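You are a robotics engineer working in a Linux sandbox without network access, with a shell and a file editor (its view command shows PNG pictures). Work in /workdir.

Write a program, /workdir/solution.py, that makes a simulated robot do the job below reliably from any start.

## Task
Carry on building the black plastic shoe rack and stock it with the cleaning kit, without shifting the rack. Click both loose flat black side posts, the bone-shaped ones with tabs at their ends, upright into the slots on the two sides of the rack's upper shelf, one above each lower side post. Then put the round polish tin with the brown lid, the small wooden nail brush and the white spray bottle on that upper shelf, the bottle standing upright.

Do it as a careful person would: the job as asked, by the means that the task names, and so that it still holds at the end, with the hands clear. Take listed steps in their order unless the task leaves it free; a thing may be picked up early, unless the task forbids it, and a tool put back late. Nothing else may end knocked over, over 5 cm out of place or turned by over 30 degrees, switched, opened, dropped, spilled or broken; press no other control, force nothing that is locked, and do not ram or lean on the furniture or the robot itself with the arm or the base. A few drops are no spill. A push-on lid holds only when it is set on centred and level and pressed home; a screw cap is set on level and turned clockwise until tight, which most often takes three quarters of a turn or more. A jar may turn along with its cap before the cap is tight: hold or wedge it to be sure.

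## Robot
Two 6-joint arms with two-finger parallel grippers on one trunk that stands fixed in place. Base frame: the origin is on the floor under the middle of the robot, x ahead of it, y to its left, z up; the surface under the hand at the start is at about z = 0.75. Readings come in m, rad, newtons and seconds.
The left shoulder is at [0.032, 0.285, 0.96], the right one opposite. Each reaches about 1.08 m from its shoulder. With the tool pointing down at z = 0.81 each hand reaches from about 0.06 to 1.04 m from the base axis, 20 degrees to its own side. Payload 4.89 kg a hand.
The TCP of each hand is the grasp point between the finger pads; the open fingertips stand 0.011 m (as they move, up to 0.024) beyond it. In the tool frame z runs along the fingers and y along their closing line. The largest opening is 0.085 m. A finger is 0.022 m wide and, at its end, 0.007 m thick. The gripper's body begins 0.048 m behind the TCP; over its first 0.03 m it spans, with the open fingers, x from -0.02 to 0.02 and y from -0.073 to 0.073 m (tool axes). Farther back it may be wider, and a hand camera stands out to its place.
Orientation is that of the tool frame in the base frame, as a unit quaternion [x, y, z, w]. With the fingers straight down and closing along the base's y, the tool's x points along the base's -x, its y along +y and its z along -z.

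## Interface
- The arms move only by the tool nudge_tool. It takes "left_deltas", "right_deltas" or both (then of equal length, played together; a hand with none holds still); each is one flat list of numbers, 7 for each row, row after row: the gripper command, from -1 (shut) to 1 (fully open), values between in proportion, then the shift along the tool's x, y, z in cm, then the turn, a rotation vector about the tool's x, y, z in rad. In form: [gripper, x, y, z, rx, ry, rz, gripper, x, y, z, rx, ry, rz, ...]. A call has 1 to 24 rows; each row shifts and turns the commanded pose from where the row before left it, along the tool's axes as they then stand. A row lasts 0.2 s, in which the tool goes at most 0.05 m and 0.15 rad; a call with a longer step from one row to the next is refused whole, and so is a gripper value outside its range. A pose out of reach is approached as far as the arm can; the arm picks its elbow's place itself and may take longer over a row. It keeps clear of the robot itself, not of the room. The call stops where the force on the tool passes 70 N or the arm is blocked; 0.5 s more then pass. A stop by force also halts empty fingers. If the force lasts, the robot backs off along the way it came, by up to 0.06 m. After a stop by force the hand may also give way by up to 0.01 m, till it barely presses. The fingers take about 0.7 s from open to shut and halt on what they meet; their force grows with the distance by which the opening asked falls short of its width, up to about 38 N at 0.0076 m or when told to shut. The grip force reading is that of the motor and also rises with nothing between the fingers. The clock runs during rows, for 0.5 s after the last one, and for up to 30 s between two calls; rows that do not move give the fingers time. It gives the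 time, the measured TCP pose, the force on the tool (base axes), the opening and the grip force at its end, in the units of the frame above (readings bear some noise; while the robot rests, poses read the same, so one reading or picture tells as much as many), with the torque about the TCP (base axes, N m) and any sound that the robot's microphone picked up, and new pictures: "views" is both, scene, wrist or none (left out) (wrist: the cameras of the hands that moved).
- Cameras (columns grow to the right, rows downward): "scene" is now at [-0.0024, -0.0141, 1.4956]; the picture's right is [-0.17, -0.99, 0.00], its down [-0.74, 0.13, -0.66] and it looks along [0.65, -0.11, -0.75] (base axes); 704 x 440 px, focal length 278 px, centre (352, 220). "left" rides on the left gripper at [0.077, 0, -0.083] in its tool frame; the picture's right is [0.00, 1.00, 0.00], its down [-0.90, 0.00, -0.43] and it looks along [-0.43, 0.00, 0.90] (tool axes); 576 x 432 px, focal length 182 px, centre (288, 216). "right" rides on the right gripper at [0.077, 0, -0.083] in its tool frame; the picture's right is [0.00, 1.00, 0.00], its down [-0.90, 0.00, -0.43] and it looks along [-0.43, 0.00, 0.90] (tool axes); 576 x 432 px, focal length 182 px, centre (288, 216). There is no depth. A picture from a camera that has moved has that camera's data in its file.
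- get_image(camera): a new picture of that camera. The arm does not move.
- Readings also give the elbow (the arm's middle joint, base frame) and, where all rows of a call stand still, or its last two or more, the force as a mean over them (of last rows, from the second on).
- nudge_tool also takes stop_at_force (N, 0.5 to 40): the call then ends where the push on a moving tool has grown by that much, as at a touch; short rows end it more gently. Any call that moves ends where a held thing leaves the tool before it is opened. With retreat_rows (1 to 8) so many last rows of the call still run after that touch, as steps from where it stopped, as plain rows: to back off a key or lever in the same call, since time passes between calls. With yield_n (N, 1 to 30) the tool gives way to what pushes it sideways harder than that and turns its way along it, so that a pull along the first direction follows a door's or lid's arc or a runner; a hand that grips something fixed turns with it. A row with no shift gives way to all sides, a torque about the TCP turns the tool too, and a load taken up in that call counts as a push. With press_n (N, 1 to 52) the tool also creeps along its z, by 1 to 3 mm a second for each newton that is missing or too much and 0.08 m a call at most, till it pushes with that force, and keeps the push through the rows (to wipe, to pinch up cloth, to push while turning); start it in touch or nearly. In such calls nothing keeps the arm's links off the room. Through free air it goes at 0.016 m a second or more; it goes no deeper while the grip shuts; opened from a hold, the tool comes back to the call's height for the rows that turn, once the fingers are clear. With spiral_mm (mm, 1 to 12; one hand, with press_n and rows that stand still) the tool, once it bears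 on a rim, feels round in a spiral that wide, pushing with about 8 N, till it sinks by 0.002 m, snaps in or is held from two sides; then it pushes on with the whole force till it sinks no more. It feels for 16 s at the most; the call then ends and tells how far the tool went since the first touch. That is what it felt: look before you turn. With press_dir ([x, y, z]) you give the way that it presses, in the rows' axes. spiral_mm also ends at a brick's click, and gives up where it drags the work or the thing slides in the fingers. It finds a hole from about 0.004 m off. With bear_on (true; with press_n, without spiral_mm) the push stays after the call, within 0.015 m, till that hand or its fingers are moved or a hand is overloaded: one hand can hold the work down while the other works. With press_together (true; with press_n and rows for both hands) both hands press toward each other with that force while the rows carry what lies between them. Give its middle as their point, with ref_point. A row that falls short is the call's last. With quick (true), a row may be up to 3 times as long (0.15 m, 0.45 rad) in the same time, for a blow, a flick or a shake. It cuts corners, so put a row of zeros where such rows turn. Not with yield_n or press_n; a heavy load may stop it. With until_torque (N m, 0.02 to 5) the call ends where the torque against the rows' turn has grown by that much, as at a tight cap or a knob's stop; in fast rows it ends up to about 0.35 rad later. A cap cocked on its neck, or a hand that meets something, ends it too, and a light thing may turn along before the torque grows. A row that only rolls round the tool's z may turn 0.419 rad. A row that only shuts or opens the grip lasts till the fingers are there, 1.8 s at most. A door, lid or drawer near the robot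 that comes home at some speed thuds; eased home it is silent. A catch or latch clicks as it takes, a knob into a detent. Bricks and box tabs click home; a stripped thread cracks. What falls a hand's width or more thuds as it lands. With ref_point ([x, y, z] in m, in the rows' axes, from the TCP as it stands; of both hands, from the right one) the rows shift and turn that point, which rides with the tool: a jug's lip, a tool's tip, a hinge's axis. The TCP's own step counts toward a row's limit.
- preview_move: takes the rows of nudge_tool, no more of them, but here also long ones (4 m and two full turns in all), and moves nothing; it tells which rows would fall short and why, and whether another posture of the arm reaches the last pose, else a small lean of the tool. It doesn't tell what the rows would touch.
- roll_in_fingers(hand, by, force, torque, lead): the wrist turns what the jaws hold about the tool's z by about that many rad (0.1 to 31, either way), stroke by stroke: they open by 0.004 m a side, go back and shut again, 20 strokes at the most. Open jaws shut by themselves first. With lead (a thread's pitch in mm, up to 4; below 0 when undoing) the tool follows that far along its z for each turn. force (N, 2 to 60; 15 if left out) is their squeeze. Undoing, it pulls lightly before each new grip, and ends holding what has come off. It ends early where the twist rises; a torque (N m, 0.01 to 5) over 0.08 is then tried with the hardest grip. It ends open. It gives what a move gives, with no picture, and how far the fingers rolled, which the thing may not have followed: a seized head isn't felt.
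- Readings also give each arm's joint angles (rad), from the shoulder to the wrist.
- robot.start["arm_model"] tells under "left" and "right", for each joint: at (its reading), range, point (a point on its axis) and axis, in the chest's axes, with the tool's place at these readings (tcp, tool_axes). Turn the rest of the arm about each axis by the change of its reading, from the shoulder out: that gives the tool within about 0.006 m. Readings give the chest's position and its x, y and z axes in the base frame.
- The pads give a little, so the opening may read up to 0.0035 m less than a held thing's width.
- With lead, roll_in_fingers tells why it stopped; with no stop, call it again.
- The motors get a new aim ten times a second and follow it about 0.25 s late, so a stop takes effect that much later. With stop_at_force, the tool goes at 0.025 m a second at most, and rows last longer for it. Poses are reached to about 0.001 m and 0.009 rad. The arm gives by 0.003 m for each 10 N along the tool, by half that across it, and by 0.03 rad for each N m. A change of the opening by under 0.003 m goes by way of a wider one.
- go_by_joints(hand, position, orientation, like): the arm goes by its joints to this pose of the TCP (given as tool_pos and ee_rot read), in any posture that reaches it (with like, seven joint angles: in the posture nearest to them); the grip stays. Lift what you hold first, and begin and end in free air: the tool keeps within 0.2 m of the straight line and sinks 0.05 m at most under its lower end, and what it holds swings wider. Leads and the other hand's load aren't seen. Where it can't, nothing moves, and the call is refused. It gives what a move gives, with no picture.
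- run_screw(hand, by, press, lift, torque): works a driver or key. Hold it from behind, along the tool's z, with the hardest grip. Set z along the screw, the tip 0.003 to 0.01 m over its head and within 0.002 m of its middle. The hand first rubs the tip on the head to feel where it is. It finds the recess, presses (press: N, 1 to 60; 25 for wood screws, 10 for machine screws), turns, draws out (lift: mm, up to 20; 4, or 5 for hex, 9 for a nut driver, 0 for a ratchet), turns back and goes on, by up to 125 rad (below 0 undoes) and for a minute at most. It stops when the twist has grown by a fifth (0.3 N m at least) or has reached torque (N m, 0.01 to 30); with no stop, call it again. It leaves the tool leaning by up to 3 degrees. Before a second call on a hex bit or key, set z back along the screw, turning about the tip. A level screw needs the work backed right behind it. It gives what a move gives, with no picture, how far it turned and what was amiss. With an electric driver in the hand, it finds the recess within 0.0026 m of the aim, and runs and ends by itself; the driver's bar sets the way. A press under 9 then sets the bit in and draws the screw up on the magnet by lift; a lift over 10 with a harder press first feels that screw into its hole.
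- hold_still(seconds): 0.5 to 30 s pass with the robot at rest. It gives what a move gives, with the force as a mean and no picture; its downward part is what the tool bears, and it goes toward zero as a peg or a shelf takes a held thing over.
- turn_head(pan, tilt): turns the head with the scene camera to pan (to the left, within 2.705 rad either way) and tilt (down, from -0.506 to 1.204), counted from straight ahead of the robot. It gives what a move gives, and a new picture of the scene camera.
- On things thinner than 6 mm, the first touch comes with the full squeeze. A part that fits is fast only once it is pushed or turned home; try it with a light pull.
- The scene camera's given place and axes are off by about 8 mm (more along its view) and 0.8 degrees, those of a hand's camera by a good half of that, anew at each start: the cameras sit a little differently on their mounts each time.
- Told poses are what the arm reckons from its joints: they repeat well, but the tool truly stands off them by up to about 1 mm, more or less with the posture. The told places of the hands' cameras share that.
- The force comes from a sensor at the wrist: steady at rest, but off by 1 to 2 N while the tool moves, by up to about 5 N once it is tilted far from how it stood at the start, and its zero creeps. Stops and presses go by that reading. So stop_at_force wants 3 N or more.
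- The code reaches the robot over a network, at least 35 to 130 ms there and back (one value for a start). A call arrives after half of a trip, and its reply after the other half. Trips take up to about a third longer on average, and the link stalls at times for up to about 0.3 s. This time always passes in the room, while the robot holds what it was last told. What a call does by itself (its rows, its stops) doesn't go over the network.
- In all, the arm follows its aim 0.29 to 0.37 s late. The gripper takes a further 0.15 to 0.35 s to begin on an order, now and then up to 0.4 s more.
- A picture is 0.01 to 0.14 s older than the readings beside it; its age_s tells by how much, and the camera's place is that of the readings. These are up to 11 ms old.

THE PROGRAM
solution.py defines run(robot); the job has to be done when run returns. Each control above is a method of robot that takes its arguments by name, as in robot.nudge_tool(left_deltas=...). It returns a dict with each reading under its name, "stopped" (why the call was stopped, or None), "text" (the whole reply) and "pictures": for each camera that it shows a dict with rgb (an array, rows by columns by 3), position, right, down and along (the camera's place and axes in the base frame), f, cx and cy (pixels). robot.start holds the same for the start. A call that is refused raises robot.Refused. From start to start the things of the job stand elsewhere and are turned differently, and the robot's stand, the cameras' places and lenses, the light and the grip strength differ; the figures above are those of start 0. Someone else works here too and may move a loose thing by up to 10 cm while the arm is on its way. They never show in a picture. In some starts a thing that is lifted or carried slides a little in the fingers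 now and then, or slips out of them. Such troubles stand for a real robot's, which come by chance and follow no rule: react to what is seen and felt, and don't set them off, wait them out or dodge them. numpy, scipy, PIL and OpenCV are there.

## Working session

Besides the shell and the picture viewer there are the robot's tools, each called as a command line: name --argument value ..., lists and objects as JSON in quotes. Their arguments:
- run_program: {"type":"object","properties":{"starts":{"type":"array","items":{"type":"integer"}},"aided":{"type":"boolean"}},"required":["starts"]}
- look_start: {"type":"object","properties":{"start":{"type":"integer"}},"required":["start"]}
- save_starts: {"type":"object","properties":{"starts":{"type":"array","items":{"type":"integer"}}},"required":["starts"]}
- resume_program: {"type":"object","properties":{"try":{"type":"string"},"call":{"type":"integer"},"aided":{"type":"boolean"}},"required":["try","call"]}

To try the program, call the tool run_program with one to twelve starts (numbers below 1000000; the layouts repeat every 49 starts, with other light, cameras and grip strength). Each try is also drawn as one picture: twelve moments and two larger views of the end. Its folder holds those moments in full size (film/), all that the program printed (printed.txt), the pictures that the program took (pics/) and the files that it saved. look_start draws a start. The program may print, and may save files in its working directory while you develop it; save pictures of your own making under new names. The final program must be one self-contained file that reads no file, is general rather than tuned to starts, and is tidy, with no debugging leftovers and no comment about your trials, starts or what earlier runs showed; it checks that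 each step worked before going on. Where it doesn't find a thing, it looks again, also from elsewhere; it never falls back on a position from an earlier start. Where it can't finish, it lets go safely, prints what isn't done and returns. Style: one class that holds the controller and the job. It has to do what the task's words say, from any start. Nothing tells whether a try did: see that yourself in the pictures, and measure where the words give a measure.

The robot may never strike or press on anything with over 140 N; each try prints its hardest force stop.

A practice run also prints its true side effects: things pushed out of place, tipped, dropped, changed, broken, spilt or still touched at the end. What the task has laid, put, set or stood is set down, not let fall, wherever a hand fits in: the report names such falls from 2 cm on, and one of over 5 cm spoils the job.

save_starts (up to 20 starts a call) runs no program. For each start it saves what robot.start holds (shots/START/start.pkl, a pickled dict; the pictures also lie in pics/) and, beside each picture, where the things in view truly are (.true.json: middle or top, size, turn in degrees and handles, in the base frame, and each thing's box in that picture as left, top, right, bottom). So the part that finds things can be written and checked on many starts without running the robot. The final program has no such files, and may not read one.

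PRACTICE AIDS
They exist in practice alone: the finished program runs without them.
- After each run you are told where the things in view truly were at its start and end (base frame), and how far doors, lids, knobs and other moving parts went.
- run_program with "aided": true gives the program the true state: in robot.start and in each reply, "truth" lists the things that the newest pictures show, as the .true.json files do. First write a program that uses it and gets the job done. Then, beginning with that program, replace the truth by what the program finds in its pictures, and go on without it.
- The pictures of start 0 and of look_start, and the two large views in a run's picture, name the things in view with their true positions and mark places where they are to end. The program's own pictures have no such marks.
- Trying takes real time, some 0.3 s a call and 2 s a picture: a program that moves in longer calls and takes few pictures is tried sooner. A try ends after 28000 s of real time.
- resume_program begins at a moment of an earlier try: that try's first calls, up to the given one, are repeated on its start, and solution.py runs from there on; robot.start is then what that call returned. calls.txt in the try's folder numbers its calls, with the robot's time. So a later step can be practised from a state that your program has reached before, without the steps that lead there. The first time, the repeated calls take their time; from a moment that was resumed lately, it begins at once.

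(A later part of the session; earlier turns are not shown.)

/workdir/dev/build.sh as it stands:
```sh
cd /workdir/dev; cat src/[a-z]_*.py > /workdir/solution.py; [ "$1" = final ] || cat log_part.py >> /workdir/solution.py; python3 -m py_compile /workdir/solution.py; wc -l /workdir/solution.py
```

```bash
cd /workdir/dev; cat src/f_class_job.py
```

```text
    # ------------------------------------------------------------ looking

    def view(self, hand):
        """A picture from a hand, in which the robot's own parts are marked as hidden."""
        picture = self.robot.get_image(camera=hand)["pictures"][hand]
        if self.opening(hand) > FULL_OPENING - 0.001 and self.mounts[hand][1] < 0.95:
            self.mounts[hand] = max(self.mounts[hand], mount_error(make_view(picture)), key=second)
        view = make_view(picture, self.mounts[hand][0])
        hide_balls(view, np.vstack([np.delete(self.limb(hand), [14, 15], 0), self.limb(HANDS[hand == "left"])]))
        return view

    def on_table(self, view, what, centre=None, reach=0.16):
        """Sightings of a kind of thing on the table, near a point or anywhere."""
        if centre is None:
            centre, reach = self.table.mean(0), np.ptp(self.table, axis=0).max() / 2
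        if what != "rack":
            view = dict(view, hidden=view["hidden"] | cover(view, self.things["rack"], BOXES["rack"]))
        return [(frame, quality) for frame, quality in find(view, what, TABLE_Z, centre, reach)
                if np.all(frame[:2, 3] > self.table[0] - 0.01) and np.all(frame[:2, 3] < self.table[1] + 0.01)]

    def on_shelf(self, view, what):
        rack = self.things["rack"]
        return [(frame, quality) for frame, quality in find(view, what, SHELF_Z, rack[:2, 3], 0.15)
                if np.abs(apply(inverse(rack), frame[:3, 3])[:2]).max() < 0.13]

    def survey(self, wanted):
        """Finds the rack and the loose things, from further places as long as a wanted one is missing."""
        for hand in HANDS:
            self.park(hand)
        views = [self.view(hand) for hand in HANDS]
        if self.table is None:
            frame, found = max(map(find_table, views), key=second)
            if found < 0.3:
                raise RuntimeError("the table does not show")
            self.table = apply(frame, TABLE[0][[0, -1]])[:, :2]
        self.free = clear_places(views, self.table)
        sightings = collections.defaultdict(list)
        found = self.take_stock(views, sightings)
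        for place, hand in itertools.product(VANTAGES[1:], HANDS):
            goal = vantage(hand, *place)
            if not set(wanted) <= found and self.clearance(hand, goal[None], FULL_OPENING)[0] > 0.02:
                self.travel(hand, goal)
                found = self.take_stock([self.view(hand)], sightings)
                self.park(hand)
        if not set(wanted) <= found:
            raise RuntimeError("not found: " + ", ".join(sorted(set(wanted) - found)))

    def take_stock(self, views, sightings):
        """Adds what some pictures show to the sightings and notes the best of them; returns the names found."""
        sightings["rack"] += [sighting for view in views for sighting in self.on_table(view, "rack")]
        if sightings["rack"]:
            rack = max(sightings["rack"], key=second)[0]
            if "rack" not in self.things or distance(rack, self.things["rack"]) > 0.02:
                self.things["rack"] = rack
        if "rack" not in self.things:
            return set()
        for view, what in itertools.product(views, GRIPS):
            sightings[what] += self.on_table(view, what)
            if what in SPOTS and what not in self.done and all(post in self.done for post in POSTS):
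                sightings[what] += self.on_shelf(view, what)
        found = {name: max(sightings[name], key=second)[0] for name in SPOTS if sightings[name]}
        posts = []
        for frame, _ in sorted(sightings["post"], key=second, reverse=True):
            if all(distance(frame, other) > 0.04 for other in posts):
                posts.append(frame)
        loose = [name for name in POSTS if name not in self.done]
        posts = sorted(posts[:len(loose)], key=lambda frame: -frame[1, 3])
        if len(posts) == len(loose):
            found.update(zip(loose, posts))
        self.things.update(found)
        self.done = [name for name in self.done if name not in found]
        return {"rack", *found}

    def look_closely(self, hand, name):
        """Measures a thing from nearby, and notes where the bottle stands if that shows as well."""
        view, old = self.view(hand), self.things[name]
        if name == "bottle":
            frame, found, seen = refit_bottle(view, old, 24)
            sightings = [(frame, found)] if found > 0.6 and seen > 0.4 else []
        elif old[2, 3] > SHELF_Z - 0.01:
            sightings = self.on_shelf(view, kind(name))
        else:
            sightings = self.on_table(view, kind(name), old[:2, 3])
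        if not sightings:
            raise RuntimeError(f"the {name} is not where it was")
        frame = sightings[0][0]
        if name in SPOTS and angle(frame, old) > 90:
            frame = frame @ turn(z=180)
        self.things[name] = frame

    def holds(self, hand):
        if hand not in self.held:
            return False
        narrowest, widest = GRIPS[kind(self.held[hand][0])].width
        return narrowest < self.opening(hand) < widest

    def measure_post(self, hand, view, gain=0.2):
        """Measures how the post sits in the fingers; returns the share of its outline that was found.

        The former measure stands unless a new one matches the picture better by some gain.
        """
        name, hold = self.held[hand]
        before = view["tool"] @ hold
        pivot = GRIPS["post"].place @ shift(z=-0.022)
        moves = move_grid(np.arange(-15, 15.1, 0.75), [0], np.arange(-5, 5.1, 0.5))
        guesses = sorted((scan(view, view["rgb"], POST, before @ pivot @ turn(y=pitch) @ inverse(pivot), moves,
                               signed=False, strong=20) for pitch in np.arange(-12, 12.1, 1.5)), key=second)
        frame, found, _ = max((fit(view, view["rgb"], POST, guess, (3, 2, 3, 3, 4, 3), signed=False, faint=3)
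                               for guess in [before] + [guess for guess, _ in guesses[-5:]]), key=second)
        _, unmoved, _ = fit(view, view["rgb"], POST, before, (0.1,) * 6, (2,), signed=False, faint=3)
        if found > max(0.6, unmoved + gain):
            self.held[hand] = name, inverse(view["tool"]) @ frame
        return max(found, unmoved)

    def measure_slots(self, hand, view):
        """Corrects the rack's pose by where the slots show under the held post; tells how well they do."""
        name, hold = self.held[hand]
        view = dict(view, hidden=view["hidden"] | cover(view, view["tool"] @ hold, POST))
        image = np.sqrt(220 * view["grey"])
        slots = self.things["rack"] @ SLOT_PLACE[name.split()[0]]
        guess, _ = scan(view, image, SLOTS, slots, move_grid(*[np.arange(-12, 12.1, 0.5)] * 2), gap=1.2, strong=15)
        frame, found, seen = fit(view, image, SLOTS, guess, (2, 2, 0, 0, 0, 0), (2, 2, 2), faint=3)
        if found * seen > 0.55:
            self.things["rack"] = frame @ inverse(slots) @ self.things["rack"]
        return found * seen

    # ------------------------------------------------------------ handling

    def pick(self, name, aside=False):
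        """Looks at a thing from close by, grips and lifts it; returns the hand, or None if there is no room."""
        grip = GRIPS[kind(name)]
        for _ in range(4):
            choice = self.choose_grasp(name, aside)
            if choice is None:
                return None
            hand, grasp, hold = choice
            planned = self.things[name]
            self.park(HANDS[hand == "left"])
            self.travel(hand, planned @ grasp @ shift(z=-APPROACH))
            self.look_closely(hand, name)
            goal = self.things[name] @ grasp
            if (distance(planned, self.things[name]) < 0.02 and angle(planned, self.things[name]) < 15
                    and self.pick_room(hand, name, goal[None])[0] > 0.003):
                break
        else:
            raise RuntimeError(f"the {name} does not stay in one place")
        self.set_grip(hand, grip.opening)
        self.move(hand, goal @ shift(z=-0.055))
        if self.feel(hand, goal):
            raise RuntimeError(f"the fingers met something on the way to the {name}")
        self.set_grip(hand, 0)
        self.held[hand] = name, hold
        if self.holds(hand):
            self.move(hand, shift(z=LIFT) @ self.tool(hand), step=0.01)
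        if not self.holds(hand):
            raise RuntimeError(f"the {name} is not in the fingers")
        del self.things[name]
        if kind(name) == "post":
            self.measure_post(hand, self.view(hand), gain=-1)
        return hand

    def let_go(self, hand):
        """Opens the fingers and draws them back."""
        name, hold = self.held.pop(hand)
        self.things[name] = self.tool(hand) @ hold
        self.set_grip(hand, GRIPS[kind(name)].release)
        self.move(hand, self.tool(hand) @ shift(z=-APPROACH), step=0.01)
        self.set_grip(hand, FULL_OPENING)

    def set_down(self, hand, aside=False):
        """Lowers what a hand holds till the shelf, or a clear part of the table, bears it."""
        name, hold = self.held[hand]
        place, merit = self.choose_place(hand, name, hold, aside)
        if merit < -0.5:
            raise RuntimeError(f"there is no room to set the {name} down")
        goal = place @ inverse(hold)
        self.travel(hand, shift(z=LIFT) @ goal)
        for _ in range(3):
            touched = self.feel(hand, shift(z=-0.012) @ goal, force=3, step=0.002)
            if not touched or not self.holds(hand):
                raise RuntimeError(f"the {name} did not come to rest")
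            if self.tool(hand)[2, 3] < goal[2, 3] + 0.004:
                break
        self.let_go(hand)
        self.things[name] = place
        self.look_closely(hand, name)

    def station(self, hand, offset):
        """The pose of a hand in which its post is off its seat by some offset."""
        name, hold = self.held[hand]
        return self.seat(name) @ offset @ inverse(hold)

    def above_seat(self, hand):
        return self.tool(hand)[2, 3] - self.station(hand, np.eye(4))[2, 3]

    def start_tabs(self, hand):
        """Lines the held post's tabs up with their slots and lowers them in; tells whether they entered."""
        name = self.held[hand][0]
        for offset, go in ((BESIDE_SLOTS, self.travel), (OVER_SLOTS, self.move)):
            if self.choose_place(hand, name, self.held[hand][1])[1] < -0.5:
                return False
            go(hand, self.station(hand, offset))
            view = self.view(hand)
            if self.measure_post(hand, view) < 0.6:
                return False
        if self.measure_slots(hand, view) < 0.55:
            return False
        for probe in PROBES:
            for height in (0.007, 0.004):
                self.move(hand, self.station(hand, probe @ shift(x=-TAB_LENGTH - height)))
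            self.feel(hand, self.station(hand, probe @ shift(x=-0.006)), force=3, step=0.001)
            if self.above_seat(hand) < 0.009:
                return self.holds(hand)
        return False

    def click_in(self, hand):
        """Presses the held post home in its slots.  One that won't go in is laid down for a new grip."""
        name = self.held[hand][0]
        if not self.start_tabs(hand):
            self.recover()
            if hand in self.held:
                self.set_down(hand, aside=True)
            raise RuntimeError(f"the tabs of the {name} did not enter their slots")
        for force in (20, 30):
            self.nudge(hand, np.zeros((10, 6)), press_n=force, spiral_mm=2, press_dir=(-self.tool(hand)[2, :3]).tolist())
            if "snap" in self.state["text"]:
                break
            self.measure_post(hand, self.view(hand))
        if self.above_seat(hand) > 0.0025:
            raise RuntimeError(f"the {name} did not click in")
        self.let_go(hand)
        self.things[name] = self.seat(name)
        view = self.view(hand)
        if fit(view, view["rgb"], POST, self.seat(name), (1, 1, 1, 1, 1, 1), signed=False, faint=3)[1] < 0.5:
            raise RuntimeError(f"the {name} does not stand in its slots")

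    def drag(self, name):
        """Draws a low thing toward a clear place with shut fingers on its top, so that it can be gripped."""
        way = self.places(None, name, aside=True)[0][0, :3, 3] - self.things[name][:3, 3]
        way = pose(0.07 * way * [1, 1, 0] / np.linalg.norm(way))
        height = BOXES[kind(name)][0][-1, 2]
        presses = np.array([shift(z=height) @ pointing(yaw, lean) @ shift(z=-fingertip(0))
                            for yaw in range(0, 360, 15) for lean in (10, 20, 30)])
        tools = pose(self.things[name][:3, 3]) @ presses
        rooms = np.array([np.min([self.clearance(hand, poses, opening, ignore=[name], landing=True) for poses, opening in
                                  ((tools, 0), (way @ tools, 0), (tools @ shift(z=-APPROACH), FULL_OPENING))], 0)
                          for hand in HANDS])
        side, best = np.unravel_index(rooms.argmax(), rooms.shape)
        if rooms.max() < 0.005:
            raise RuntimeError(f"there is no room to reach the {name}")
        hand = HANDS[side]
        self.travel(hand, tools[best] @ shift(z=-APPROACH))
        self.look_closely(hand, name)
        if distance(self.things[name], tools[best] @ inverse(presses[best])) < 0.02:
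            goal = pose(self.things[name][:3, 3]) @ presses[best]
            self.set_grip(hand, 0)
            self.move(hand, shift(z=0.02) @ goal)
            if self.feel(hand, shift(z=-0.01) @ goal, force=3, step=0.002):
                self.feel(hand, way @ shift(z=-0.001) @ self.tool(hand), force=12)
            self.move(hand, self.tool(hand) @ shift(z=-APPROACH))
            self.set_grip(hand, FULL_OPENING)

    # ------------------------------------------------------------ the job

    def make_room(self, name):
        """Sets aside what keeps the hands from a thing, or else draws the thing into the open."""
        for other in self.things.keys() - {name, "rack", *self.done}:
            frame = self.things.pop(other)
            helps = self.choose_grasp(name)
            self.things[other] = frame
            hand = helps and self.pick(other, aside=True)
            if hand:
                return self.set_down(hand, aside=True)
        if name == "bottle":
            raise RuntimeError("there is no room to grip the bottle")
        return self.drag(name)

    def do(self, name):
        """Brings one thing to its place, from wherever it is."""
        if not self.held:
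            self.survey(["rack", name] + ["bottle"] * ("bottle" not in self.done))
            if not self.pick(name):
                return self.make_room(name)
        hand = next(iter(self.held))
        if self.held[hand][0] != name:
            return self.set_down(hand, aside=True)
        if kind(name) == "post":
            self.click_in(hand)
        else:
            self.set_down(hand)
        self.done.append(name)

    def recover(self):
        """Gets the hands clear of whatever they were at."""
        for hand in HANDS:
            if self.holds(hand):
                self.feel(hand, shift(z=0.03) @ self.tool(hand), force=8)
            elif distance(self.tool(hand), vantage(hand, *VANTAGES[0])) > 0.05:
                self.held.pop(hand, None)
                self.set_grip(hand, max(0.06, self.opening(hand) + 0.01))
                back = self.tool(hand) @ shift(z=-0.06)
                before, after = self.clearance(hand, np.array([self.tool(hand), back]), FULL_OPENING)
                if before < 0.03 and after > min(before, 0.01):
                    self.feel(hand, back, force=8)
                self.set_grip(hand, FULL_OPENING)

    def attempt(self, action, *arguments):
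        """Runs a step; if it goes wrong, says so and gets clear."""
        try:
            action(*arguments)
        except (RuntimeError, self.robot.Refused) as trouble:
            print(trouble)
            with contextlib.suppress(self.robot.Refused):
                self.recover()

    def run(self):
        tries = collections.Counter()
        while len(self.done) < len(STEPS):
            name = next(name for name in STEPS if name not in self.done)
            tries[name] += 1
            if tries[name] > TRIES:
                break
            self.attempt(self.do, name)
        for hand in list(self.held):
            self.attempt(self.set_down, hand, True)
        for hand in HANDS:
            self.attempt(self.park, hand)
        left = [name for name in STEPS if name not in self.done]
        print("not done: " + ", ".join(left) if left else "both posts are clicked in and the kit is on the shelf")


def run(robot):
    ShoeRackJob(robot).run()
```

```bash
cd /workdir/dev; cat log_part.py; echo ------; cat x3.py; echo ------; cat lib.py; echo ------; cat ed.py; echo -----; cat exp.sh; echo -----; cat odd.py; echo ----; cat t30.py; echo ----; cat plan1.py; ls /workdir/runs | tail -30
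```

```text
# ---- development only
import pickle, time
class Logged:
    def __init__(s, robot): s.r=robot; s.start=robot.start; s.Refused=robot.Refused; s.n=0; s.log=[]; s.truth={}; s.t=0
    def __getattr__(s, k):
        def call(**kw):
            r=getattr(s.r,k)(**kw); s.n+=1; s.t=r.get('time_s',s.t)
            s.log.append((k,kw,{a:({c:{x:y for x,y in p.items() if x!='rgb'} for c,p in b.items()} if a=='pictures' and b else b) for a,b in r.items()}))
            for t in r.get('truth') or []:
                if 'centre' in t and k=='get_image': s.truth.setdefault(s.n,[]).append(t)
            heard=[l for l in r['text'].split('\n') if 'heard' in l or 'spiral' in l or 'since the first' in l]
            if r.get('stopped') or heard: say('   ! ',r.get('stopped'),*heard)
            return r
        return call
def mm(F): return '(%.1f %.1f %.1f | %.1f)'%(*(F[:3,3]*1000),heading(F))
def six(a,b):
    D=inverse(a)@b; return np.round(np.concatenate([D[:3,3]*1000,np.degrees(rotvec(D))]),1).tolist()
import builtins
def say(*a):
    with open('trace.txt','a') as f: builtins.print('[%d %.0fs]'%(R.n,R.t),*a,file=f)
def print(*a): say('PRINT',*a); builtins.print('[%d]'%R.n,*a)
def wrap(name,after):
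    f=getattr(ShoeRackJob,name)
    def g(self,*a,**k):
        old=(dict(self.things),dict(self.held)); r=f(self,*a,**k); after(self,old,r,*a); return r
    setattr(ShoeRackJob,name,g)
wrap('survey',lambda j,o,r,*a: say('survey',*[n+mm(F) for n,F in j.things.items() if n not in o[0] or distance(F,o[0][n])>0.008],'cal',[round(m[1],2) for m in j.mounts.values()]))
wrap('look_closely',lambda j,o,r,h,n: say('close',n,mm(j.things[n]),six(o[0][n],j.things[n])))
wrap('choose_grasp',lambda j,o,r,n,*a: say('grasp',n,r and (r[0],round(np.degrees(np.arctan2(-r[2][0,2],-r[2][2,2]))),round(heading(r[1]@r[2])))))
wrap('measure_post',lambda j,o,r,h,v,*a: say('inhand %.2f'%r,six(o[1][h][1],j.held[h][1]),'open %.4f'%j.opening(h)))
wrap('measure_slots',lambda j,o,r,h,v: say('slots %.2f'%r,six(o[0]['rack'],j.things['rack'])[:2]))
def pose_note(j,h):
    if h in j.held:
        n,hold=j.held[h]; F=j.tool(h)@hold
        return six(j.seat(n),F) if 'post' in n else mm(F)
    return ''
wrap('feel',lambda j,o,r,h,g,*a: say('feel',r,six(g,j.tool(h))[:3],pose_note(j,h)))
_let=ShoeRackJob.let_go
def let(j,h): say('let go',pose_note(j,h),'open %.4f'%j.opening(h),j.state[h+'_contact_force']); _let(j,h)
ShoeRackJob.let_go=let
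_rb=refit_bottle
def refit_bottle(*a):
    r=_rb(*a); say('bottlefit %.2f %.2f'%r[1:]); return r
_fit=fit
def fit(*a,**k):
    r=_fit(*a,**k)
    if a[4]==(1,1,1,1,1,1): say('standing %.2f %.2f'%r[1:],six(a[3],r[0]))
    return r
def run(robot):
    global R
    R=Logged(robot); t=time.process_time()
    try: ShoeRackJob(R).run()
    finally:
        pickle.dump((R.log,{k:v for k,v in robot.start.items() if k!='pictures'}),open('log.pkl','wb')); say('cpu %.0f'%(time.process_time()-t))
------
def run(robot):
    global R
    R=Logged(robot); j=ShoeRackJob(R); rng=np.random.default_rng(int(abs(robot.start['left_tool_pos'][0]*1e4+robot.start['right_tool_pos'][1]*1e5)))
    try:
        j.survey(['rack',*STEPS]); first=dict(j.things)
        for name in ('tin','brush','left post','right post','bottle'):
            try:
                h=j.pick(name)
                if not h: continue
                hold=j.held[h][1]
                goal=j.station(h,BESIDE_SLOTS) if 'post' in name else shift(z=LIFT)@j.choose_place(h,name,hold)[0]@inverse(hold)
                P=sweep(j.tool(h),goal,step=0.025,**j.route(h,j.tool(h),goal,j.opening(h),j.held[h]))
                j.follow(h,P[:max(2,int(len(P)*rng.uniform(0.15,0.85)))],rest=0)
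                F=j.tool(h)@hold; j.held.pop(h); j.set_grip(h,0.085); say('DROP',name,mm(F),'tilt %.0f'%np.degrees(np.arccos(F[2,2])))
                j.move(h,j.tool(h)@shift(z=-0.03)); j.park(h)
            except Exception as e: print(name,e); j.held.clear(); j.attempt(j.recover); j.attempt(j.park,'left'); j.attempt(j.park,'right')
        T={}
        for h in HANDS:
            for t in R.get_image(camera=h).get('truth') or []:
                if 'centre' in t: T.setdefault(t['name'],[]).append(t)
        seen=[]
        for n,ts in T.items():
            if not any(k in n for k in ('loose side','polish tin','nail brush','spray bottle')): continue
            for t in ts:
                c=np.array(t['centre'])
                if any(np.linalg.norm(c-s)<0.005 for s in seen): continue
                seen.append(c); print(n,c,t.get('size'))
        if any(c[2]>0.85 and c[2]<0.9 for c in seen): j.things['bottle']=shift(*[c for c in seen if 0.85<c[2]<0.9][0][:2],.75)
        for c in seen:
            if not (0.7<c[2]<0.85 or 0.9<c[2]<0.96): continue
            h='left' if c[1]>-0.15 else 'right'
            for k in range(6):
                g=shift(c[0],c[1],c[2]+0.04)@pointing(rng.uniform(-90,90),rng.choice([0,12,24]))@shift(z=-0.08)
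                if j.clearance(h,g[None],0.085)[0]>0.02:
                    j.attempt(j.park,HANDS[h=='left']); j.attempt(j.travel,h,g); j.view(h); say('CLOSE',c.tolist()); break
    finally:
        pickle.dump((R.log,{k:v for k,v in robot.start.items() if k!='pictures'}),open('log.pkl','wb'))
------
import glob,pickle,os,sys
from PIL import Image
def load_src(*names):
    return ''.join(open('/workdir/dev/src/'+n).read() for n in names)
PARTS=[os.path.basename(f) for f in sorted(glob.glob('/workdir/dev/src/[a-z]_*.py'))]
exec(compile(load_src(*PARTS),'sol','exec'))
np.set_printoptions(precision=3,suppress=True,linewidth=170)
def L(f): return pickle.load(open(f,'rb'))
def datasets(): return {int(f.split('start')[1].split('/')[0]):L(f) for f in sorted(glob.glob('/workdir/runs/01[12]_start*/data.pkl'))}
def save(im,f='/workdir/dev/v.png'): Image.fromarray(im).save(f)
def mont(ims,cols):
    h=max(i.shape[0] for i in ims); w=max(i.shape[1] for i in ims)
    M=np.zeros(((len(ims)+cols-1)//cols*h,cols*w,3),np.uint8)
    for i,im in enumerate(ims): M[i//cols*h:i//cols*h+im.shape[0],i%cols*w:i%cols*w+im.shape[1]]=im
    return M
def draw(view,items,S=2,crop=None,g=0.7,text='',size=None):
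    """items: list of (frame,shape,colour)"""
    im=(255*(np.clip(view['rgb'],0,255)/255)**g).astype(np.uint8)
    pts=[]
    for fr,sh,col in items:
        p,n=(outline if isinstance(sh,list) else edge_points)(view,fr,sh); pts.append((project(view,apply(fr,p)),col))
    if crop=='auto':
        a=np.vstack([p for p,_ in pts]); c=(a.min(0)+a.max(0))/2; r=np.ptp(a,axis=0).max()/2*1.15+5
        crop=[int(c[0]-r),int(c[1]-r),int(c[0]-r)+int(2*r),int(c[1]-r)+int(2*r)]
    if crop is None: crop=[0,0,im.shape[1],im.shape[0]]
    if size: S=size/(crop[2]-crop[0])
    M=np.array([[S,0,(0.5-crop[0])*S-0.5],[0,S,(0.5-crop[1])*S-0.5]])
    im=cv2.warpAffine(im,M,(int(round((crop[2]-crop[0])*S)),int(round((crop[3]-crop[1])*S))),flags=cv2.INTER_CUBIC)
    for p,col in pts:
        for u in p@M[:,:2].T+M[:,2]:
            if np.abs(u).max()<1e4: cv2.circle(im,(int(round(u[0])),int(round(u[1]))),1 if S>2.5 else 0,col,-1)
    cv2.putText(im,text,(3,14),0,0.45,(255,0,0),1)
    return im
def rectify(view,frame,w,h,res,g=0.7):
    u=(np.arange(w)-w/2+0.5)*res; v=-(np.arange(h)-h/2+0.5)*res
    X=np.stack([*np.meshgrid(u,v),np.zeros((h,w))],-1); uv=project(view,apply(frame,X)).astype(np.float32)
    im=cv2.remap(view['rgb'],uv[...,0],uv[...,1],cv2.INTER_CUBIC)
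    return (255*(np.clip(im,0,255)/255)**g).astype(np.uint8)
def grid(im,res,step=0.01):
    im=im.copy(); h,w=im.shape[:2]; ov=im.copy(); n=step/res
    for k in range(-40,41):
        x=int(round(w/2+k*n-0.5)); y=int(round(h/2-k*n-0.5)); c=(0,255,0) if k==0 else (255,0,0)
        if 0<=x<w: cv2.line(ov,(x,0),(x,h),c,1); cv2.putText(im,str(int(round(k*step*1000))),(x+2,12),0,0.4,(255,255,0),1)
        if 0<=y<h: cv2.line(ov,(0,y),(w,y),c,1); cv2.putText(im,str(int(round(k*step*1000))),(2,y-2),0,0.4,(255,255,0),1)
    return cv2.addWeighted(im,0.75,ov,0.25,0)
def d6(a,b):
    D=inverse(a)@b; return np.concatenate([D[:3,3]*1000,np.degrees(rotvec(D))])
import json
def pics(run):
    """call number (1-based) -> picture dict for get_image calls"""
    log,st=L(run+'/log.pkl'); files=sorted(f for f in glob.glob(run+'/pics/*.png') if not os.path.basename(f).startswith('000'))
    out={}; i=0
    for n,(k,kw,r) in enumerate(log,1):
        for c,p in (r.get('pictures') or {}).items():
            f=files[i]; i+=1; assert c in f,(f,c)
            out[n]=dict(p,rgb=np.array(Image.open(f).convert('RGB')),file=f,hand=c)
    return log,out
------
def sub(f,a,b):
    s=open('/workdir/dev/src/'+f).read(); assert s.count(a)==1,(f,a,s.count(a)); open('/workdir/dev/src/'+f,'w').write(s.replace(a,b))
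def between(f,a,b,new):
    s=open('/workdir/dev/src/'+f).read(); i=s.index(a); j=s.index(b,i); open('/workdir/dev/src/'+f,'w').write(s[:i]+new+s[j:])
-----
# usage: exp.sh file  -> solution.py = sources + logger + experiment
cd /workdir/dev; cat src/[a-z]_*.py log_part.py $1 > /workdir/solution.py; python3 -m py_compile /workdir/solution.py
-----
import sys,re,glob,ast
for d in sorted(glob.glob('/workdir/runs/%s_*'%sys.argv[1]),key=lambda d:(d.split('_')[0],int(re.findall(r'start(\d+)',d)[0]))):
    out=[]; first=True
    for l in open(d+'/trace.txt'):
        l=l.strip()
        if ' close ' in l:
            v=ast.literal_eval(l[l.rindex('['):])
            if max(abs(x) for x in v[:3])>12: out.append(l)
        elif ' survey ' in l:
            if not first and '(' in l: out.append(l.split(' cal')[0])
            first=False
        elif 'PRINT' in l and 'both posts' not in l or 'thud' in l or 'None' in l and 'grasp' in l or 'DROP' in l: out.append(l.replace('; the commanded pose is now the measured one','')[:150])
        elif 'feel True' in l and '] [' in l: out.append(l)
    if out: print(d.split('/')[-1]); print('\n'.join('   '+o for o in out[:int(sys.argv[2]) if len(sys.argv)>2 else 14]))
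----
from lib import *
import re,ast
D=[]
for run in sorted(glob.glob('/workdir/runs/019_start*')):
    log,P=pics(run); tr=open(run+'/trace.txt').read().split('\n')
    M={h:mount_error(make_view(P[n]))[0] for h,n in zip(HANDS,(3,4))}
    T={}
    last=[n for n in P if n>58]
    for n in last:
        for t in log[n-1][2].get('truth') or []:
            if 'centre' in t and any(k in t['name'] for k in ('loose side','polish tin','nail brush','spray bottle','shelf')): T[(t['name'],tuple(np.round(t['centre'],2)))]=t
    close={int(l[1:].split()[0]):ast.literal_eval(l.split('CLOSE ')[1]) for l in tr if 'CLOSE' in l}
    park=[n for n in last if n not in close][-2:]
    strip=lambda p:{k:v for k,v in p.items() if k!='rgb'}
    D.append(dict(run=run,mount=M,truth=list(T.values()),close=[(strip(P[n]),c) for n,c in close.items()],park=[strip(P[n]) for n in park]))
    print(run[-8:],[(t['name'][-5:],t['tilt']) for t in T.values() if 'shelf' not in t['name']],[l.split('DROP ')[1].split('|')[0][-6:]+l[-8:] for l in tr if 'DROP' in l])
pickle.dump(D,open('drops.pkl','wb'))
def vw(d,p):
    return make_view(dict(p,rgb=np.array(Image.open(p['file']).convert('RGB'))),d['mount'][p['hand']])
ims=[]
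for d in D:
    for p,c in d['close']:
        t=min(d['truth'],key=lambda t:np.linalg.norm(np.array(t['centre'])-c))
        if t['tilt']>10:
            v=vw(d,p); u=project(v,c).astype(int); r=200 if 'bottle' in t['name'] else 100
            ims.append(draw(v,[],crop=[u[0]-r,u[1]-r,u[0]+r,u[1]+r],size=380,text='%s %s %s'%(d['run'][-7:],t['name'][-6:],t['tilt']),g=1))
save(mont(ims,5))
----
from lib import *
import time
LAY=L('lay.pkl')
class R: start={}
def job(s,**over):
    l=dict(LAY[s],**over); o=l['off']; j=ShoeRackJob(R()); j.state={}
    for h in HANDS: put(j,h,vantage(h,*VANTAGES[0]))
    j.table=np.array([[.34,-.8],[1.04,.42]])+o
    j.things={'rack':shift(.842+o[0],-.127+o[1],.915)@turn(z=1.66),'left post':shift(.489+o[0],.193+o[1],.7526)@turn(z=-21),'right post':shift(.487+o[0],-.365+o[1],.7526)@turn(z=13),
      'tin':shift(.67+o[0],.32+o[1],.75),'brush':shift(*l['brush'][:2],.75)@turn(z=l['brush'][2]),'bottle':shift(*l['bottle'][:2],.75)@turn(z=l['bottle'][2])@shift(.0087)}
    return j
def put(j,h,T): j.state.update({h+'_tool_pos':T[:3,3],h+'_ee_rot':Rotation.from_matrix(T[:3,:3]).as_quat(),h+'_opening':.085})
def seat(j,h): return j.things['rack']@SLOT_PLACE[h]@shift(z=POST_SHOULDER)@turn(z=90*SIDE[h])@turn(y=90)
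def lean(G): return round(np.degrees(np.arctan2(-G[2,0],-G[2,2])))
def run(s,**over):
    j=job(s,**over); out=[]; worst=[]
    for n in ('left post','right post','tin','brush','bottle'):
        c=j.choose_grasp(n)
        if c is None:
            out.append('FAIL '+n); worst.append(-1)
            if 'post' in n: j.things[n]=j.seat(n)
            continue
        h,G,hold=c; g=j.pick_room(h,n,(j.things[n]@G)[None])[0]
        F,m=j.choose_place(h,n,hold); j.things[n]=F; q=inverse(j.things['rack'])@F
        c=j.clearance(h,(F@inverse(hold))[None],GRIPS[kind(n)].release,(n,hold),landing=True)[0]; worst.append(c)
        out.append(f'{g*1e3:.0f}/{c*1e3:.0f}' if 'post' in n else f"{h[0]} L{lean(G)} t{heading(G@hold):.0f} {g*1e3:.0f}/{c*1e3:.0f} ({q[0,3]*1e3:.0f},{q[1,3]*1e3:.0f},{heading(q):.0f})")
    return out,worst
if __name__=='__main__':
  for sp in eval(sys.argv[1]):
    SPOTS.update(zip(('tin','brush','bottle'),np.array(sp)/1000)); W=[]
    for s in eval(sys.argv[2]):
        t=time.time(); out,w=run(s); W.append(w)
        if len(sys.argv)>3: print(s,*out,f'{time.time()-t:.1f}s',sep=' |')
    W=np.array(W)*1000; print(sp,'min',W.min(0).round(),'median',np.median(W,0).round(),'fails',(W<0).sum(0))
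014_start13
014_start17
014_start3
014_start48
015_start11
015_start12
015_start13
015_start14
015_start2
015_start4
015_start48
015_start5
015_start6
015_start7
015_start8
015_start9
016_start11
016_start48
017_start48
018_start48
019_start0
019_start1
019_start10
019_start2
019_start4
019_start5
019_start6
019_start7
019_start8
019_start9
```

```bash
cd /workdir/dev; sh build.sh
```

```text
1137 /workdir/solution.py
```

run_program --starts '[16,18,19,20,22,24,25,26,27,28,29,30]'

```text
start 16: the program ran to its end; ended at 254 s after 103 calls; force stops 0; side effects: none; picture: runs/020_start16/film.png
truly, at the start (base frame, m): middle rack shelf middle [0.892, -0.127, 0.906], turned -88.0 degrees; brown shoe polish tin middle [0.72, 0.32, 0.76], turned -90.0 degrees; middle rack shelf top [0.892, -0.127, 0.915], turned -88.0 degrees; nail brush middle [0.978, 0.253, 0.767], turned 7.0 degrees; shoe cleaner spray bottle middle [0.437, -0.033, 0.872], turned -112.0 degrees; spray trigger middle [0.447, -0.009, 0.948], turned to -0.0 degrees (shut 0.0, open 20.0)
truly, at the end (base frame, m): middle rack shelf middle [0.891, -0.126, 0.906], turned -88.0 degrees; brown shoe polish tin middle [0.819, -0.169, 0.925], turned 134.0 degrees; middle rack shelf top [0.891, -0.126, 0.915], turned -88.0 degrees; nail brush middle [0.882, -0.097, 0.932], turned -14.0 degrees; shoe cleaner spray bottle middle [0.955, -0.181, 1.037], turned -164.0 degrees; loose side post middle [0.842, -0.249, 0.98], turned -88.0 degrees
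truly, parts that move: spray trigger turns from 0 (shut) to 20 (open) degrees: -0 at the start, -0 to -0 on the way, -0 at the end
[103] both posts are clicked in and the kit is on the shelf

start 18: the program ran to its end; ended at 311 s after 124 calls; force stops 0; side effects: none; picture: runs/020_start18/film.png
truly, at the start (base frame, m): middle rack shelf middle [0.792, -0.077, 0.906], turned -88.0 degrees; brown shoe polish tin middle [0.62, 0.37, 0.76], turned -90.0 degrees; middle rack shelf top [0.792, -0.077, 0.915], turned -88.0 degrees; nail brush middle [0.765, 0.335, 0.767], turned 98.0 degrees; shoe cleaner spray bottle middle [0.316, -0.069, 0.872], turned -96.0 degrees; spray trigger middle [0.318, -0.042, 0.948], turned to -0.0 degrees (shut 0.0, open 20.0); lower side post middle [0.741, -0.2, 0.832], turned -88.0 degrees; loose side post middle [0.437, -0.315, 0.754], turned 110.0 degrees
truly, at the end (base frame, m): middle rack shelf middle [0.792, -0.077, 0.906], turned -88.0 degrees; brown shoe polish tin middle [0.719, -0.121, 0.925], turned 166.0 degrees; middle rack shelf top [0.792, -0.077, 0.915], turned -88.0 degrees; nail brush middle [0.778, -0.032, 0.932], turned 122.0 degrees; shoe cleaner spray bottle middle [0.841, -0.121, 1.037], turned 32.0 degrees; loose side post middle [0.742, -0.2, 0.98], turned -88.0 degrees; spray trigger middle [0.818, -0.135, 1.113], turned to -0.0 degrees (shut 0.0, open 20.0); brown polish lid middle [0.719, -0.121, 0.934], turned 166.0 degrees
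truly, parts that move: spray trigger turns from 0 (shut) to 20 (open) degrees: -0 at the start, -0 to -0 on the way, -0 at the end
[81] the brush slipped out of the fingers
[124] both posts are clicked in and the kit is on the shelf

start 19: the program ran to its end; ended at 266 s after 105 calls; force stops 0; side effects: none; picture: runs/020_start19/film.png
truly, at the start (base frame, m): middle rack shelf middle [0.892, -0.127, 0.906], turned -88.0 degrees; brown shoe polish tin middle [0.72, 0.32, 0.76], turned -90.0 degrees; middle rack shelf top [0.892, -0.127, 0.915], turned -88.0 degrees; nail brush middle [0.767, 0.159, 0.767], turned -126.0 degrees; shoe cleaner spray bottle middle [0.438, -0.2, 0.872], turned -162.0 degrees; spray trigger middle [0.463, -0.192, 0.948], turned to -0.0 degrees (shut 0.0, open 20.0)
truly, at the end (base frame, m): middle rack shelf middle [0.892, -0.127, 0.906], turned -88.0 degrees; brown shoe polish tin middle [0.817, -0.173, 0.925], turned 140.0 degrees; middle rack shelf top [0.892, -0.127, 0.915], turned -88.0 degrees; nail brush middle [0.878, -0.1, 0.932], turned -178.0 degrees; shoe cleaner spray bottle middle [0.936, -0.178, 1.037], turned 32.0 degrees; loose side post middle [0.842, -0.251, 0.98], turned -88.0 degrees
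truly, parts that move: spray trigger turns from 0 (shut) to 20 (open) degrees: -0 at the start, -0 to -0 on the way, -0 at the end
[105] both posts are clicked in and the kit is on the shelf

start 20: the program ran to its end; ended at 322 s after 130 calls; force stops 0; side effects: nail brush tipped; picture: runs/020_start20/film.png
truly, at the start (base frame, m): middle rack shelf middle [0.892, -0.127, 0.906], turned -88.0 degrees; brown shoe polish tin middle [0.72, 0.32, 0.76], turned -90.0 degrees; middle rack shelf top [0.892, -0.127, 0.915], turned -88.0 degrees; nail brush middle [0.824, 0.282, 0.767], turned 26.0 degrees; shoe cleaner spray bottle middle [0.62, -0.218, 0.872], turned 174.0 degrees; spray trigger middle [0.647, -0.221, 0.948], turned to -0.0 degrees (shut 0.0, open 20.0); loose side post middle [0.537, -0.365, 0.754], turned 110.0 degrees
truly, at the end (base frame, m): middle rack shelf middle [0.891, -0.127, 0.906], turned -88.0 degrees; brown shoe polish tin middle [0.816, -0.171, 0.925], turned 106.0 degrees; middle rack shelf top [0.891, -0.127, 0.915], turned -88.0 degrees; nail brush middle [0.845, 0.355, 0.767], turned -105.0 degrees; shoe cleaner spray bottle middle [0.62, -0.218, 0.872], turned 174.0 degrees; spray trigger middle [0.647, -0.221, 0.948], turned to -0.0 degrees (shut 0.0, open 20.0); loose side post middle [0.842, -0.25, 0.98], turned -87.0 degrees
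truly, parts that move: spray trigger turns from 0 (shut) to 20 (open) degrees: -0 at the start, -0 to -0 on the way, -0 at the end
[85] the brush slipped out of the fingers
[92] the brush is not where it was
[99] the brush is not where it was
[106] the brush is not where it was
[113] the brush is not where it was
[120] the brush is not where it was
[127] the brush is not where it was
[130] not done: brush, bottle

start 22: the program ran to its end; ended at 344 s after 133 calls; force stops 0; side effects: none; picture: runs/020_start22/film.png
truly, at the start (base frame, m): middle rack shelf middle [0.842, -0.127, 0.906], turned -88.0 degrees; brown shoe polish tin middle [0.67, 0.32, 0.76], turned -90.0 degrees; middle rack shelf top [0.842, -0.127, 0.915], turned -88.0 degrees; nail brush middle [0.923, 0.196, 0.767], turned 151.0 degrees; shoe cleaner spray bottle middle [0.469, 0.003, 0.872], turned -87.0 degrees; spray trigger middle [0.467, 0.03, 0.948], turned to -0.0 degrees (shut 0.0, open 20.0)
truly, at the end (base frame, m): middle rack shelf middle [0.842, -0.128, 0.906], turned -88.0 degrees; brown shoe polish tin middle [0.769, -0.174, 0.925], turned -148.0 degrees; middle rack shelf top [0.842, -0.128, 0.915], turned -88.0 degrees; nail brush middle [0.829, -0.098, 0.932], turned 167.0 degrees; shoe cleaner spray bottle middle [0.886, -0.176, 1.037], turned 32.0 degrees; loose side post middle [0.792, -0.251, 0.98], turned -88.0 degrees; brown polish lid middle [0.769, -0.174, 0.934], turned -148.0 degrees
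truly, parts that move: spray trigger turns from 0 (shut) to 20 (open) degrees: -0 at the start, -0 to -0 on the way, -0 at the end
[99] the bottle slipped out of the fingers
[112] the bottle slipped out of the fingers
[133] both posts are clicked in and the kit is on the shelf

start 24: the program ran to its end; ended at 299 s after 119 calls; force stops 0; side effects: none; picture: runs/020_start24/film.png
truly, at the start (base frame, m): middle rack shelf middle [0.792, -0.077, 0.906], turned -88.0 degrees; brown shoe polish tin middle [0.62, 0.37, 0.76], turned -90.0 degrees; middle rack shelf top [0.792, -0.077, 0.915], turned -88.0 degrees; nail brush middle [0.617, 0.243, 0.767], turned 103.0 degrees; shoe cleaner spray bottle middle [0.558, 0.085, 0.872], turned -138.0 degrees; lower side post middle [0.741, -0.2, 0.832], turned -88.0 degrees; spray trigger middle [0.578, 0.102, 0.948], turned to -0.0 degrees (shut 0.0, open 20.0); loose side post middle [0.437, -0.315, 0.754], turned 110.0 degrees
truly, at the end (base frame, m): middle rack shelf middle [0.792, -0.078, 0.906], turned -88.0 degrees; brown shoe polish tin middle [0.717, -0.121, 0.925], turned 111.0 degrees; middle rack shelf top [0.792, -0.078, 0.915], turned -88.0 degrees; nail brush middle [0.779, -0.033, 0.932], turned 122.0 degrees; shoe cleaner spray bottle middle [0.852, -0.115, 1.037], turned -148.0 degrees; loose side post middle [0.742, -0.201, 0.98], turned -88.0 degrees; brown polish lid middle [0.717, -0.121, 0.934], turned 111.0 degrees
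truly, parts that move: spray trigger turns from 0 (shut) to 20 (open) degrees: -0 at the start, -0 to -0 on the way, -0 at the end
[80] the brush is not in the fingers
[119] both posts are clicked in and the kit is on the shelf

start 25: the program ran to its end; ended at 399 s after 152 calls; force stops 0; side effects: none; picture: runs/020_start25/film.png
truly, at the start (base frame, m): middle rack shelf middle [0.842, -0.027, 0.906], turned -88.0 degrees; brown shoe polish tin middle [0.67, 0.42, 0.76], turned -90.0 degrees; middle rack shelf top [0.842, -0.027, 0.915], turned -88.0 degrees; nail brush middle [0.656, 0.261, 0.767], turned -134.0 degrees; shoe cleaner spray bottle middle [0.399, -0.125, 0.872], turned 85.0 degrees; spray trigger middle [0.397, -0.152, 0.948], turned to -0.0 degrees (shut 0.0, open 20.0)
truly, at the end (base frame, m): middle rack shelf middle [0.843, -0.026, 0.906], turned -88.0 degrees; brown shoe polish tin middle [0.768, -0.071, 0.925], turned -163.0 degrees; middle rack shelf top [0.843, -0.026, 0.915], turned -88.0 degrees; nail brush middle [0.831, 0.005, 0.932], turned -178.0 degrees; shoe cleaner spray bottle middle [0.901, -0.067, 1.037], turned -163.0 degrees
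truly, parts that move: spray trigger turns from 0 (shut) to 20 (open) degrees: -0 at the start, -0 to -0 on the way, -0 at the end
[92] the brush slipped out of the fingers
[107] the brush slipped out of the fingers
[152] both posts are clicked in and the kit is on the shelf

start 26: the program ran to its end; ended at 261 s after 106 calls; force stops 0; side effects: none; picture: runs/020_start26/film.png
truly, at the start (base frame, m): middle rack shelf middle [0.842, -0.077, 0.906], turned -88.0 degrees; brown shoe polish tin middle [0.67, 0.37, 0.76], turned -90.0 degrees; middle rack shelf top [0.842, -0.077, 0.915], turned -88.0 degrees; nail brush middle [0.862, 0.152, 0.767], turned -4.0 degrees; shoe cleaner spray bottle middle [0.487, -0.065, 0.872], turned -153.0 degrees; spray trigger middle [0.51, -0.053, 0.948], turned to -0.0 degrees (shut 0.0, open 20.0)
truly, at the end (base frame, m): middle rack shelf middle [0.842, -0.078, 0.906], turned -88.0 degrees; brown shoe polish tin middle [0.769, -0.123, 0.925], turned -149.0 degrees; middle rack shelf top [0.842, -0.078, 0.915], turned -88.0 degrees; nail brush middle [0.832, -0.048, 0.932], turned 2.0 degrees; shoe cleaner spray bottle middle [0.904, -0.118, 1.037], turned -164.0 degrees; loose side post middle [0.792, -0.201, 0.98], turned -89.0 degrees
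truly, parts that move: spray trigger turns from 0 (shut) to 20 (open) degrees: -0 at the start, -0 to -0 on the way, -0 at the end
[106] both posts are clicked in and the kit is on the shelf

start 27: the program ran to its end; ended at 277 s after 105 calls; force stops 0; side effects: none; picture: runs/020_start27/film.png
truly, at the start (base frame, m): middle rack shelf middle [0.792, -0.077, 0.906], turned -88.0 degrees; brown shoe polish tin middle [0.62, 0.37, 0.76], turned -90.0 degrees; middle rack shelf top [0.792, -0.077, 0.915], turned -88.0 degrees; nail brush middle [0.678, 0.215, 0.767], turned 128.0 degrees; shoe cleaner spray bottle middle [0.525, -0.129, 0.872], turned 95.0 degrees; spray trigger middle [0.527, -0.155, 0.948], turned to -0.0 degrees (shut 0.0, open 20.0)
truly, at the end (base frame, m): middle rack shelf middle [0.791, -0.077, 0.906], turned -89.0 degrees; brown shoe polish tin middle [0.718, -0.123, 0.925], turned 167.0 degrees; middle rack shelf top [0.791, -0.077, 0.915], turned -89.0 degrees; nail brush middle [0.78, -0.048, 0.932], turned 2.0 degrees; shoe cleaner spray bottle middle [0.848, -0.116, 1.037], turned -163.0 degrees; loose side post middle [0.74, -0.2, 0.98], turned -88.0 degrees; brown polish lid middle [0.718, -0.123, 0.934], turned 167.0 degrees
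truly, parts that move: spray trigger turns from 0 (shut) to 20 (open) degrees: -0 at the start, -0 to -0 on the way, -0 at the end
[105] both posts are clicked in and the kit is on the shelf

start 28: the program ran to its end; ended at 250 s after 102 calls; force stops 0; side effects: none; picture: runs/020_start28/film.png
truly, at the start (base frame, m): middle rack shelf middle [0.842, -0.077, 0.906], turned -88.0 degrees; brown shoe polish tin middle [0.67, 0.37, 0.76], turned -90.0 degrees; middle rack shelf top [0.842, -0.077, 0.915], turned -88.0 degrees; nail brush middle [0.95, 0.324, 0.767], turned -63.0 degrees; shoe cleaner spray bottle middle [0.596, -0.088, 0.872], turned 162.0 degrees; spray trigger middle [0.621, -0.096, 0.948], turned to -0.0 degrees (shut 0.0, open 20.0)
truly, at the end (base frame, m): middle rack shelf middle [0.841, -0.078, 0.906], turned -88.0 degrees; brown shoe polish tin middle [0.77, -0.124, 0.925], turned -163.0 degrees; middle rack shelf top [0.841, -0.078, 0.915], turned -88.0 degrees; nail brush middle [0.829, -0.049, 0.932], turned 2.0 degrees; shoe cleaner spray bottle middle [0.893, -0.12, 1.037], turned -163.0 degrees; loose side post middle [0.791, -0.201, 0.98], turned -88.0 degrees
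truly, parts that move: spray trigger turns from 0 (shut) to 20 (open) degrees: -0 at the start, -0 to -0 on the way, -0 at the end
[102] both posts are clicked in and the kit is on the shelf

start 29: the program ran to its end; ended at 278 s after 108 calls; force stops 0; side effects: none; picture: runs/020_start29/film.png
truly, at the start (base frame, m): middle rack shelf middle [0.842, -0.127, 0.906], turned -88.0 degrees; brown shoe polish tin middle [0.67, 0.32, 0.76], turned -90.0 degrees; middle rack shelf top [0.842, -0.127, 0.915], turned -88.0 degrees; nail brush middle [0.889, 0.3, 0.767], turned -55.0 degrees; shoe cleaner spray bottle middle [0.429, -0.145, 0.872], turned 42.0 degrees; spray trigger middle [0.409, -0.162, 0.948], turned to -0.0 degrees (shut 0.0, open 20.0)
truly, at the end (base frame, m): middle rack shelf middle [0.841, -0.127, 0.906], turned -88.0 degrees; brown shoe polish tin middle [0.769, -0.172, 0.925], turned -147.0 degrees; middle rack shelf top [0.841, -0.127, 0.915], turned -88.0 degrees; nail brush middle [0.827, -0.096, 0.932], turned 2.0 degrees; shoe cleaner spray bottle middle [0.889, -0.168, 1.037], turned 16.0 degrees; loose side post middle [0.792, -0.25, 0.98], turned -88.0 degrees; brown polish lid middle [0.769, -0.172, 0.934], turned -147.0 degrees
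truly, parts that move: spray trigger turns from 0 (shut) to 20 (open) degrees: -0 at the start, -0 to -0 on the way, -0 at the end
[108] both posts are clicked in and the kit is on the shelf

start 30: the program ran to its end; ended at 294 s after 110 calls; force stops 0; side effects: none; picture: runs/020_start30/film.png
truly, at the start (base frame, m): middle rack shelf middle [0.842, -0.127, 0.906], turned -88.0 degrees; brown shoe polish tin middle [0.67, 0.32, 0.76], turned -90.0 degrees; middle rack shelf top [0.842, -0.127, 0.915], turned -88.0 degrees; nail brush middle [0.858, 0.15, 0.767], turned -69.0 degrees; shoe cleaner spray bottle middle [0.584, -0.073, 0.872], turned 109.0 degrees; spray trigger middle [0.593, -0.098, 0.948], turned to -0.0 degrees (shut 0.0, open 20.0)
truly, at the end (base frame, m): middle rack shelf middle [0.841, -0.127, 0.906], turned -88.0 degrees; brown shoe polish tin middle [0.77, -0.172, 0.925], turned -147.0 degrees; middle rack shelf top [0.841, -0.127, 0.915], turned -88.0 degrees; nail brush middle [0.829, -0.097, 0.932], turned 2.0 degrees; shoe cleaner spray bottle middle [0.899, -0.168, 1.037], turned -163.0 degrees; loose side post middle [0.791, -0.25, 0.98], turned -88.0 degrees; brown polish lid middle [0.77, -0.172, 0.934], turned -147.0 degrees
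truly, parts that move: spray trigger turns from 0 (shut) to 20 (open) degrees: -0 at the start, -0 to -0 on the way, -0 at the end
[110] both posts are clicked in and the kit is on the shelf
```

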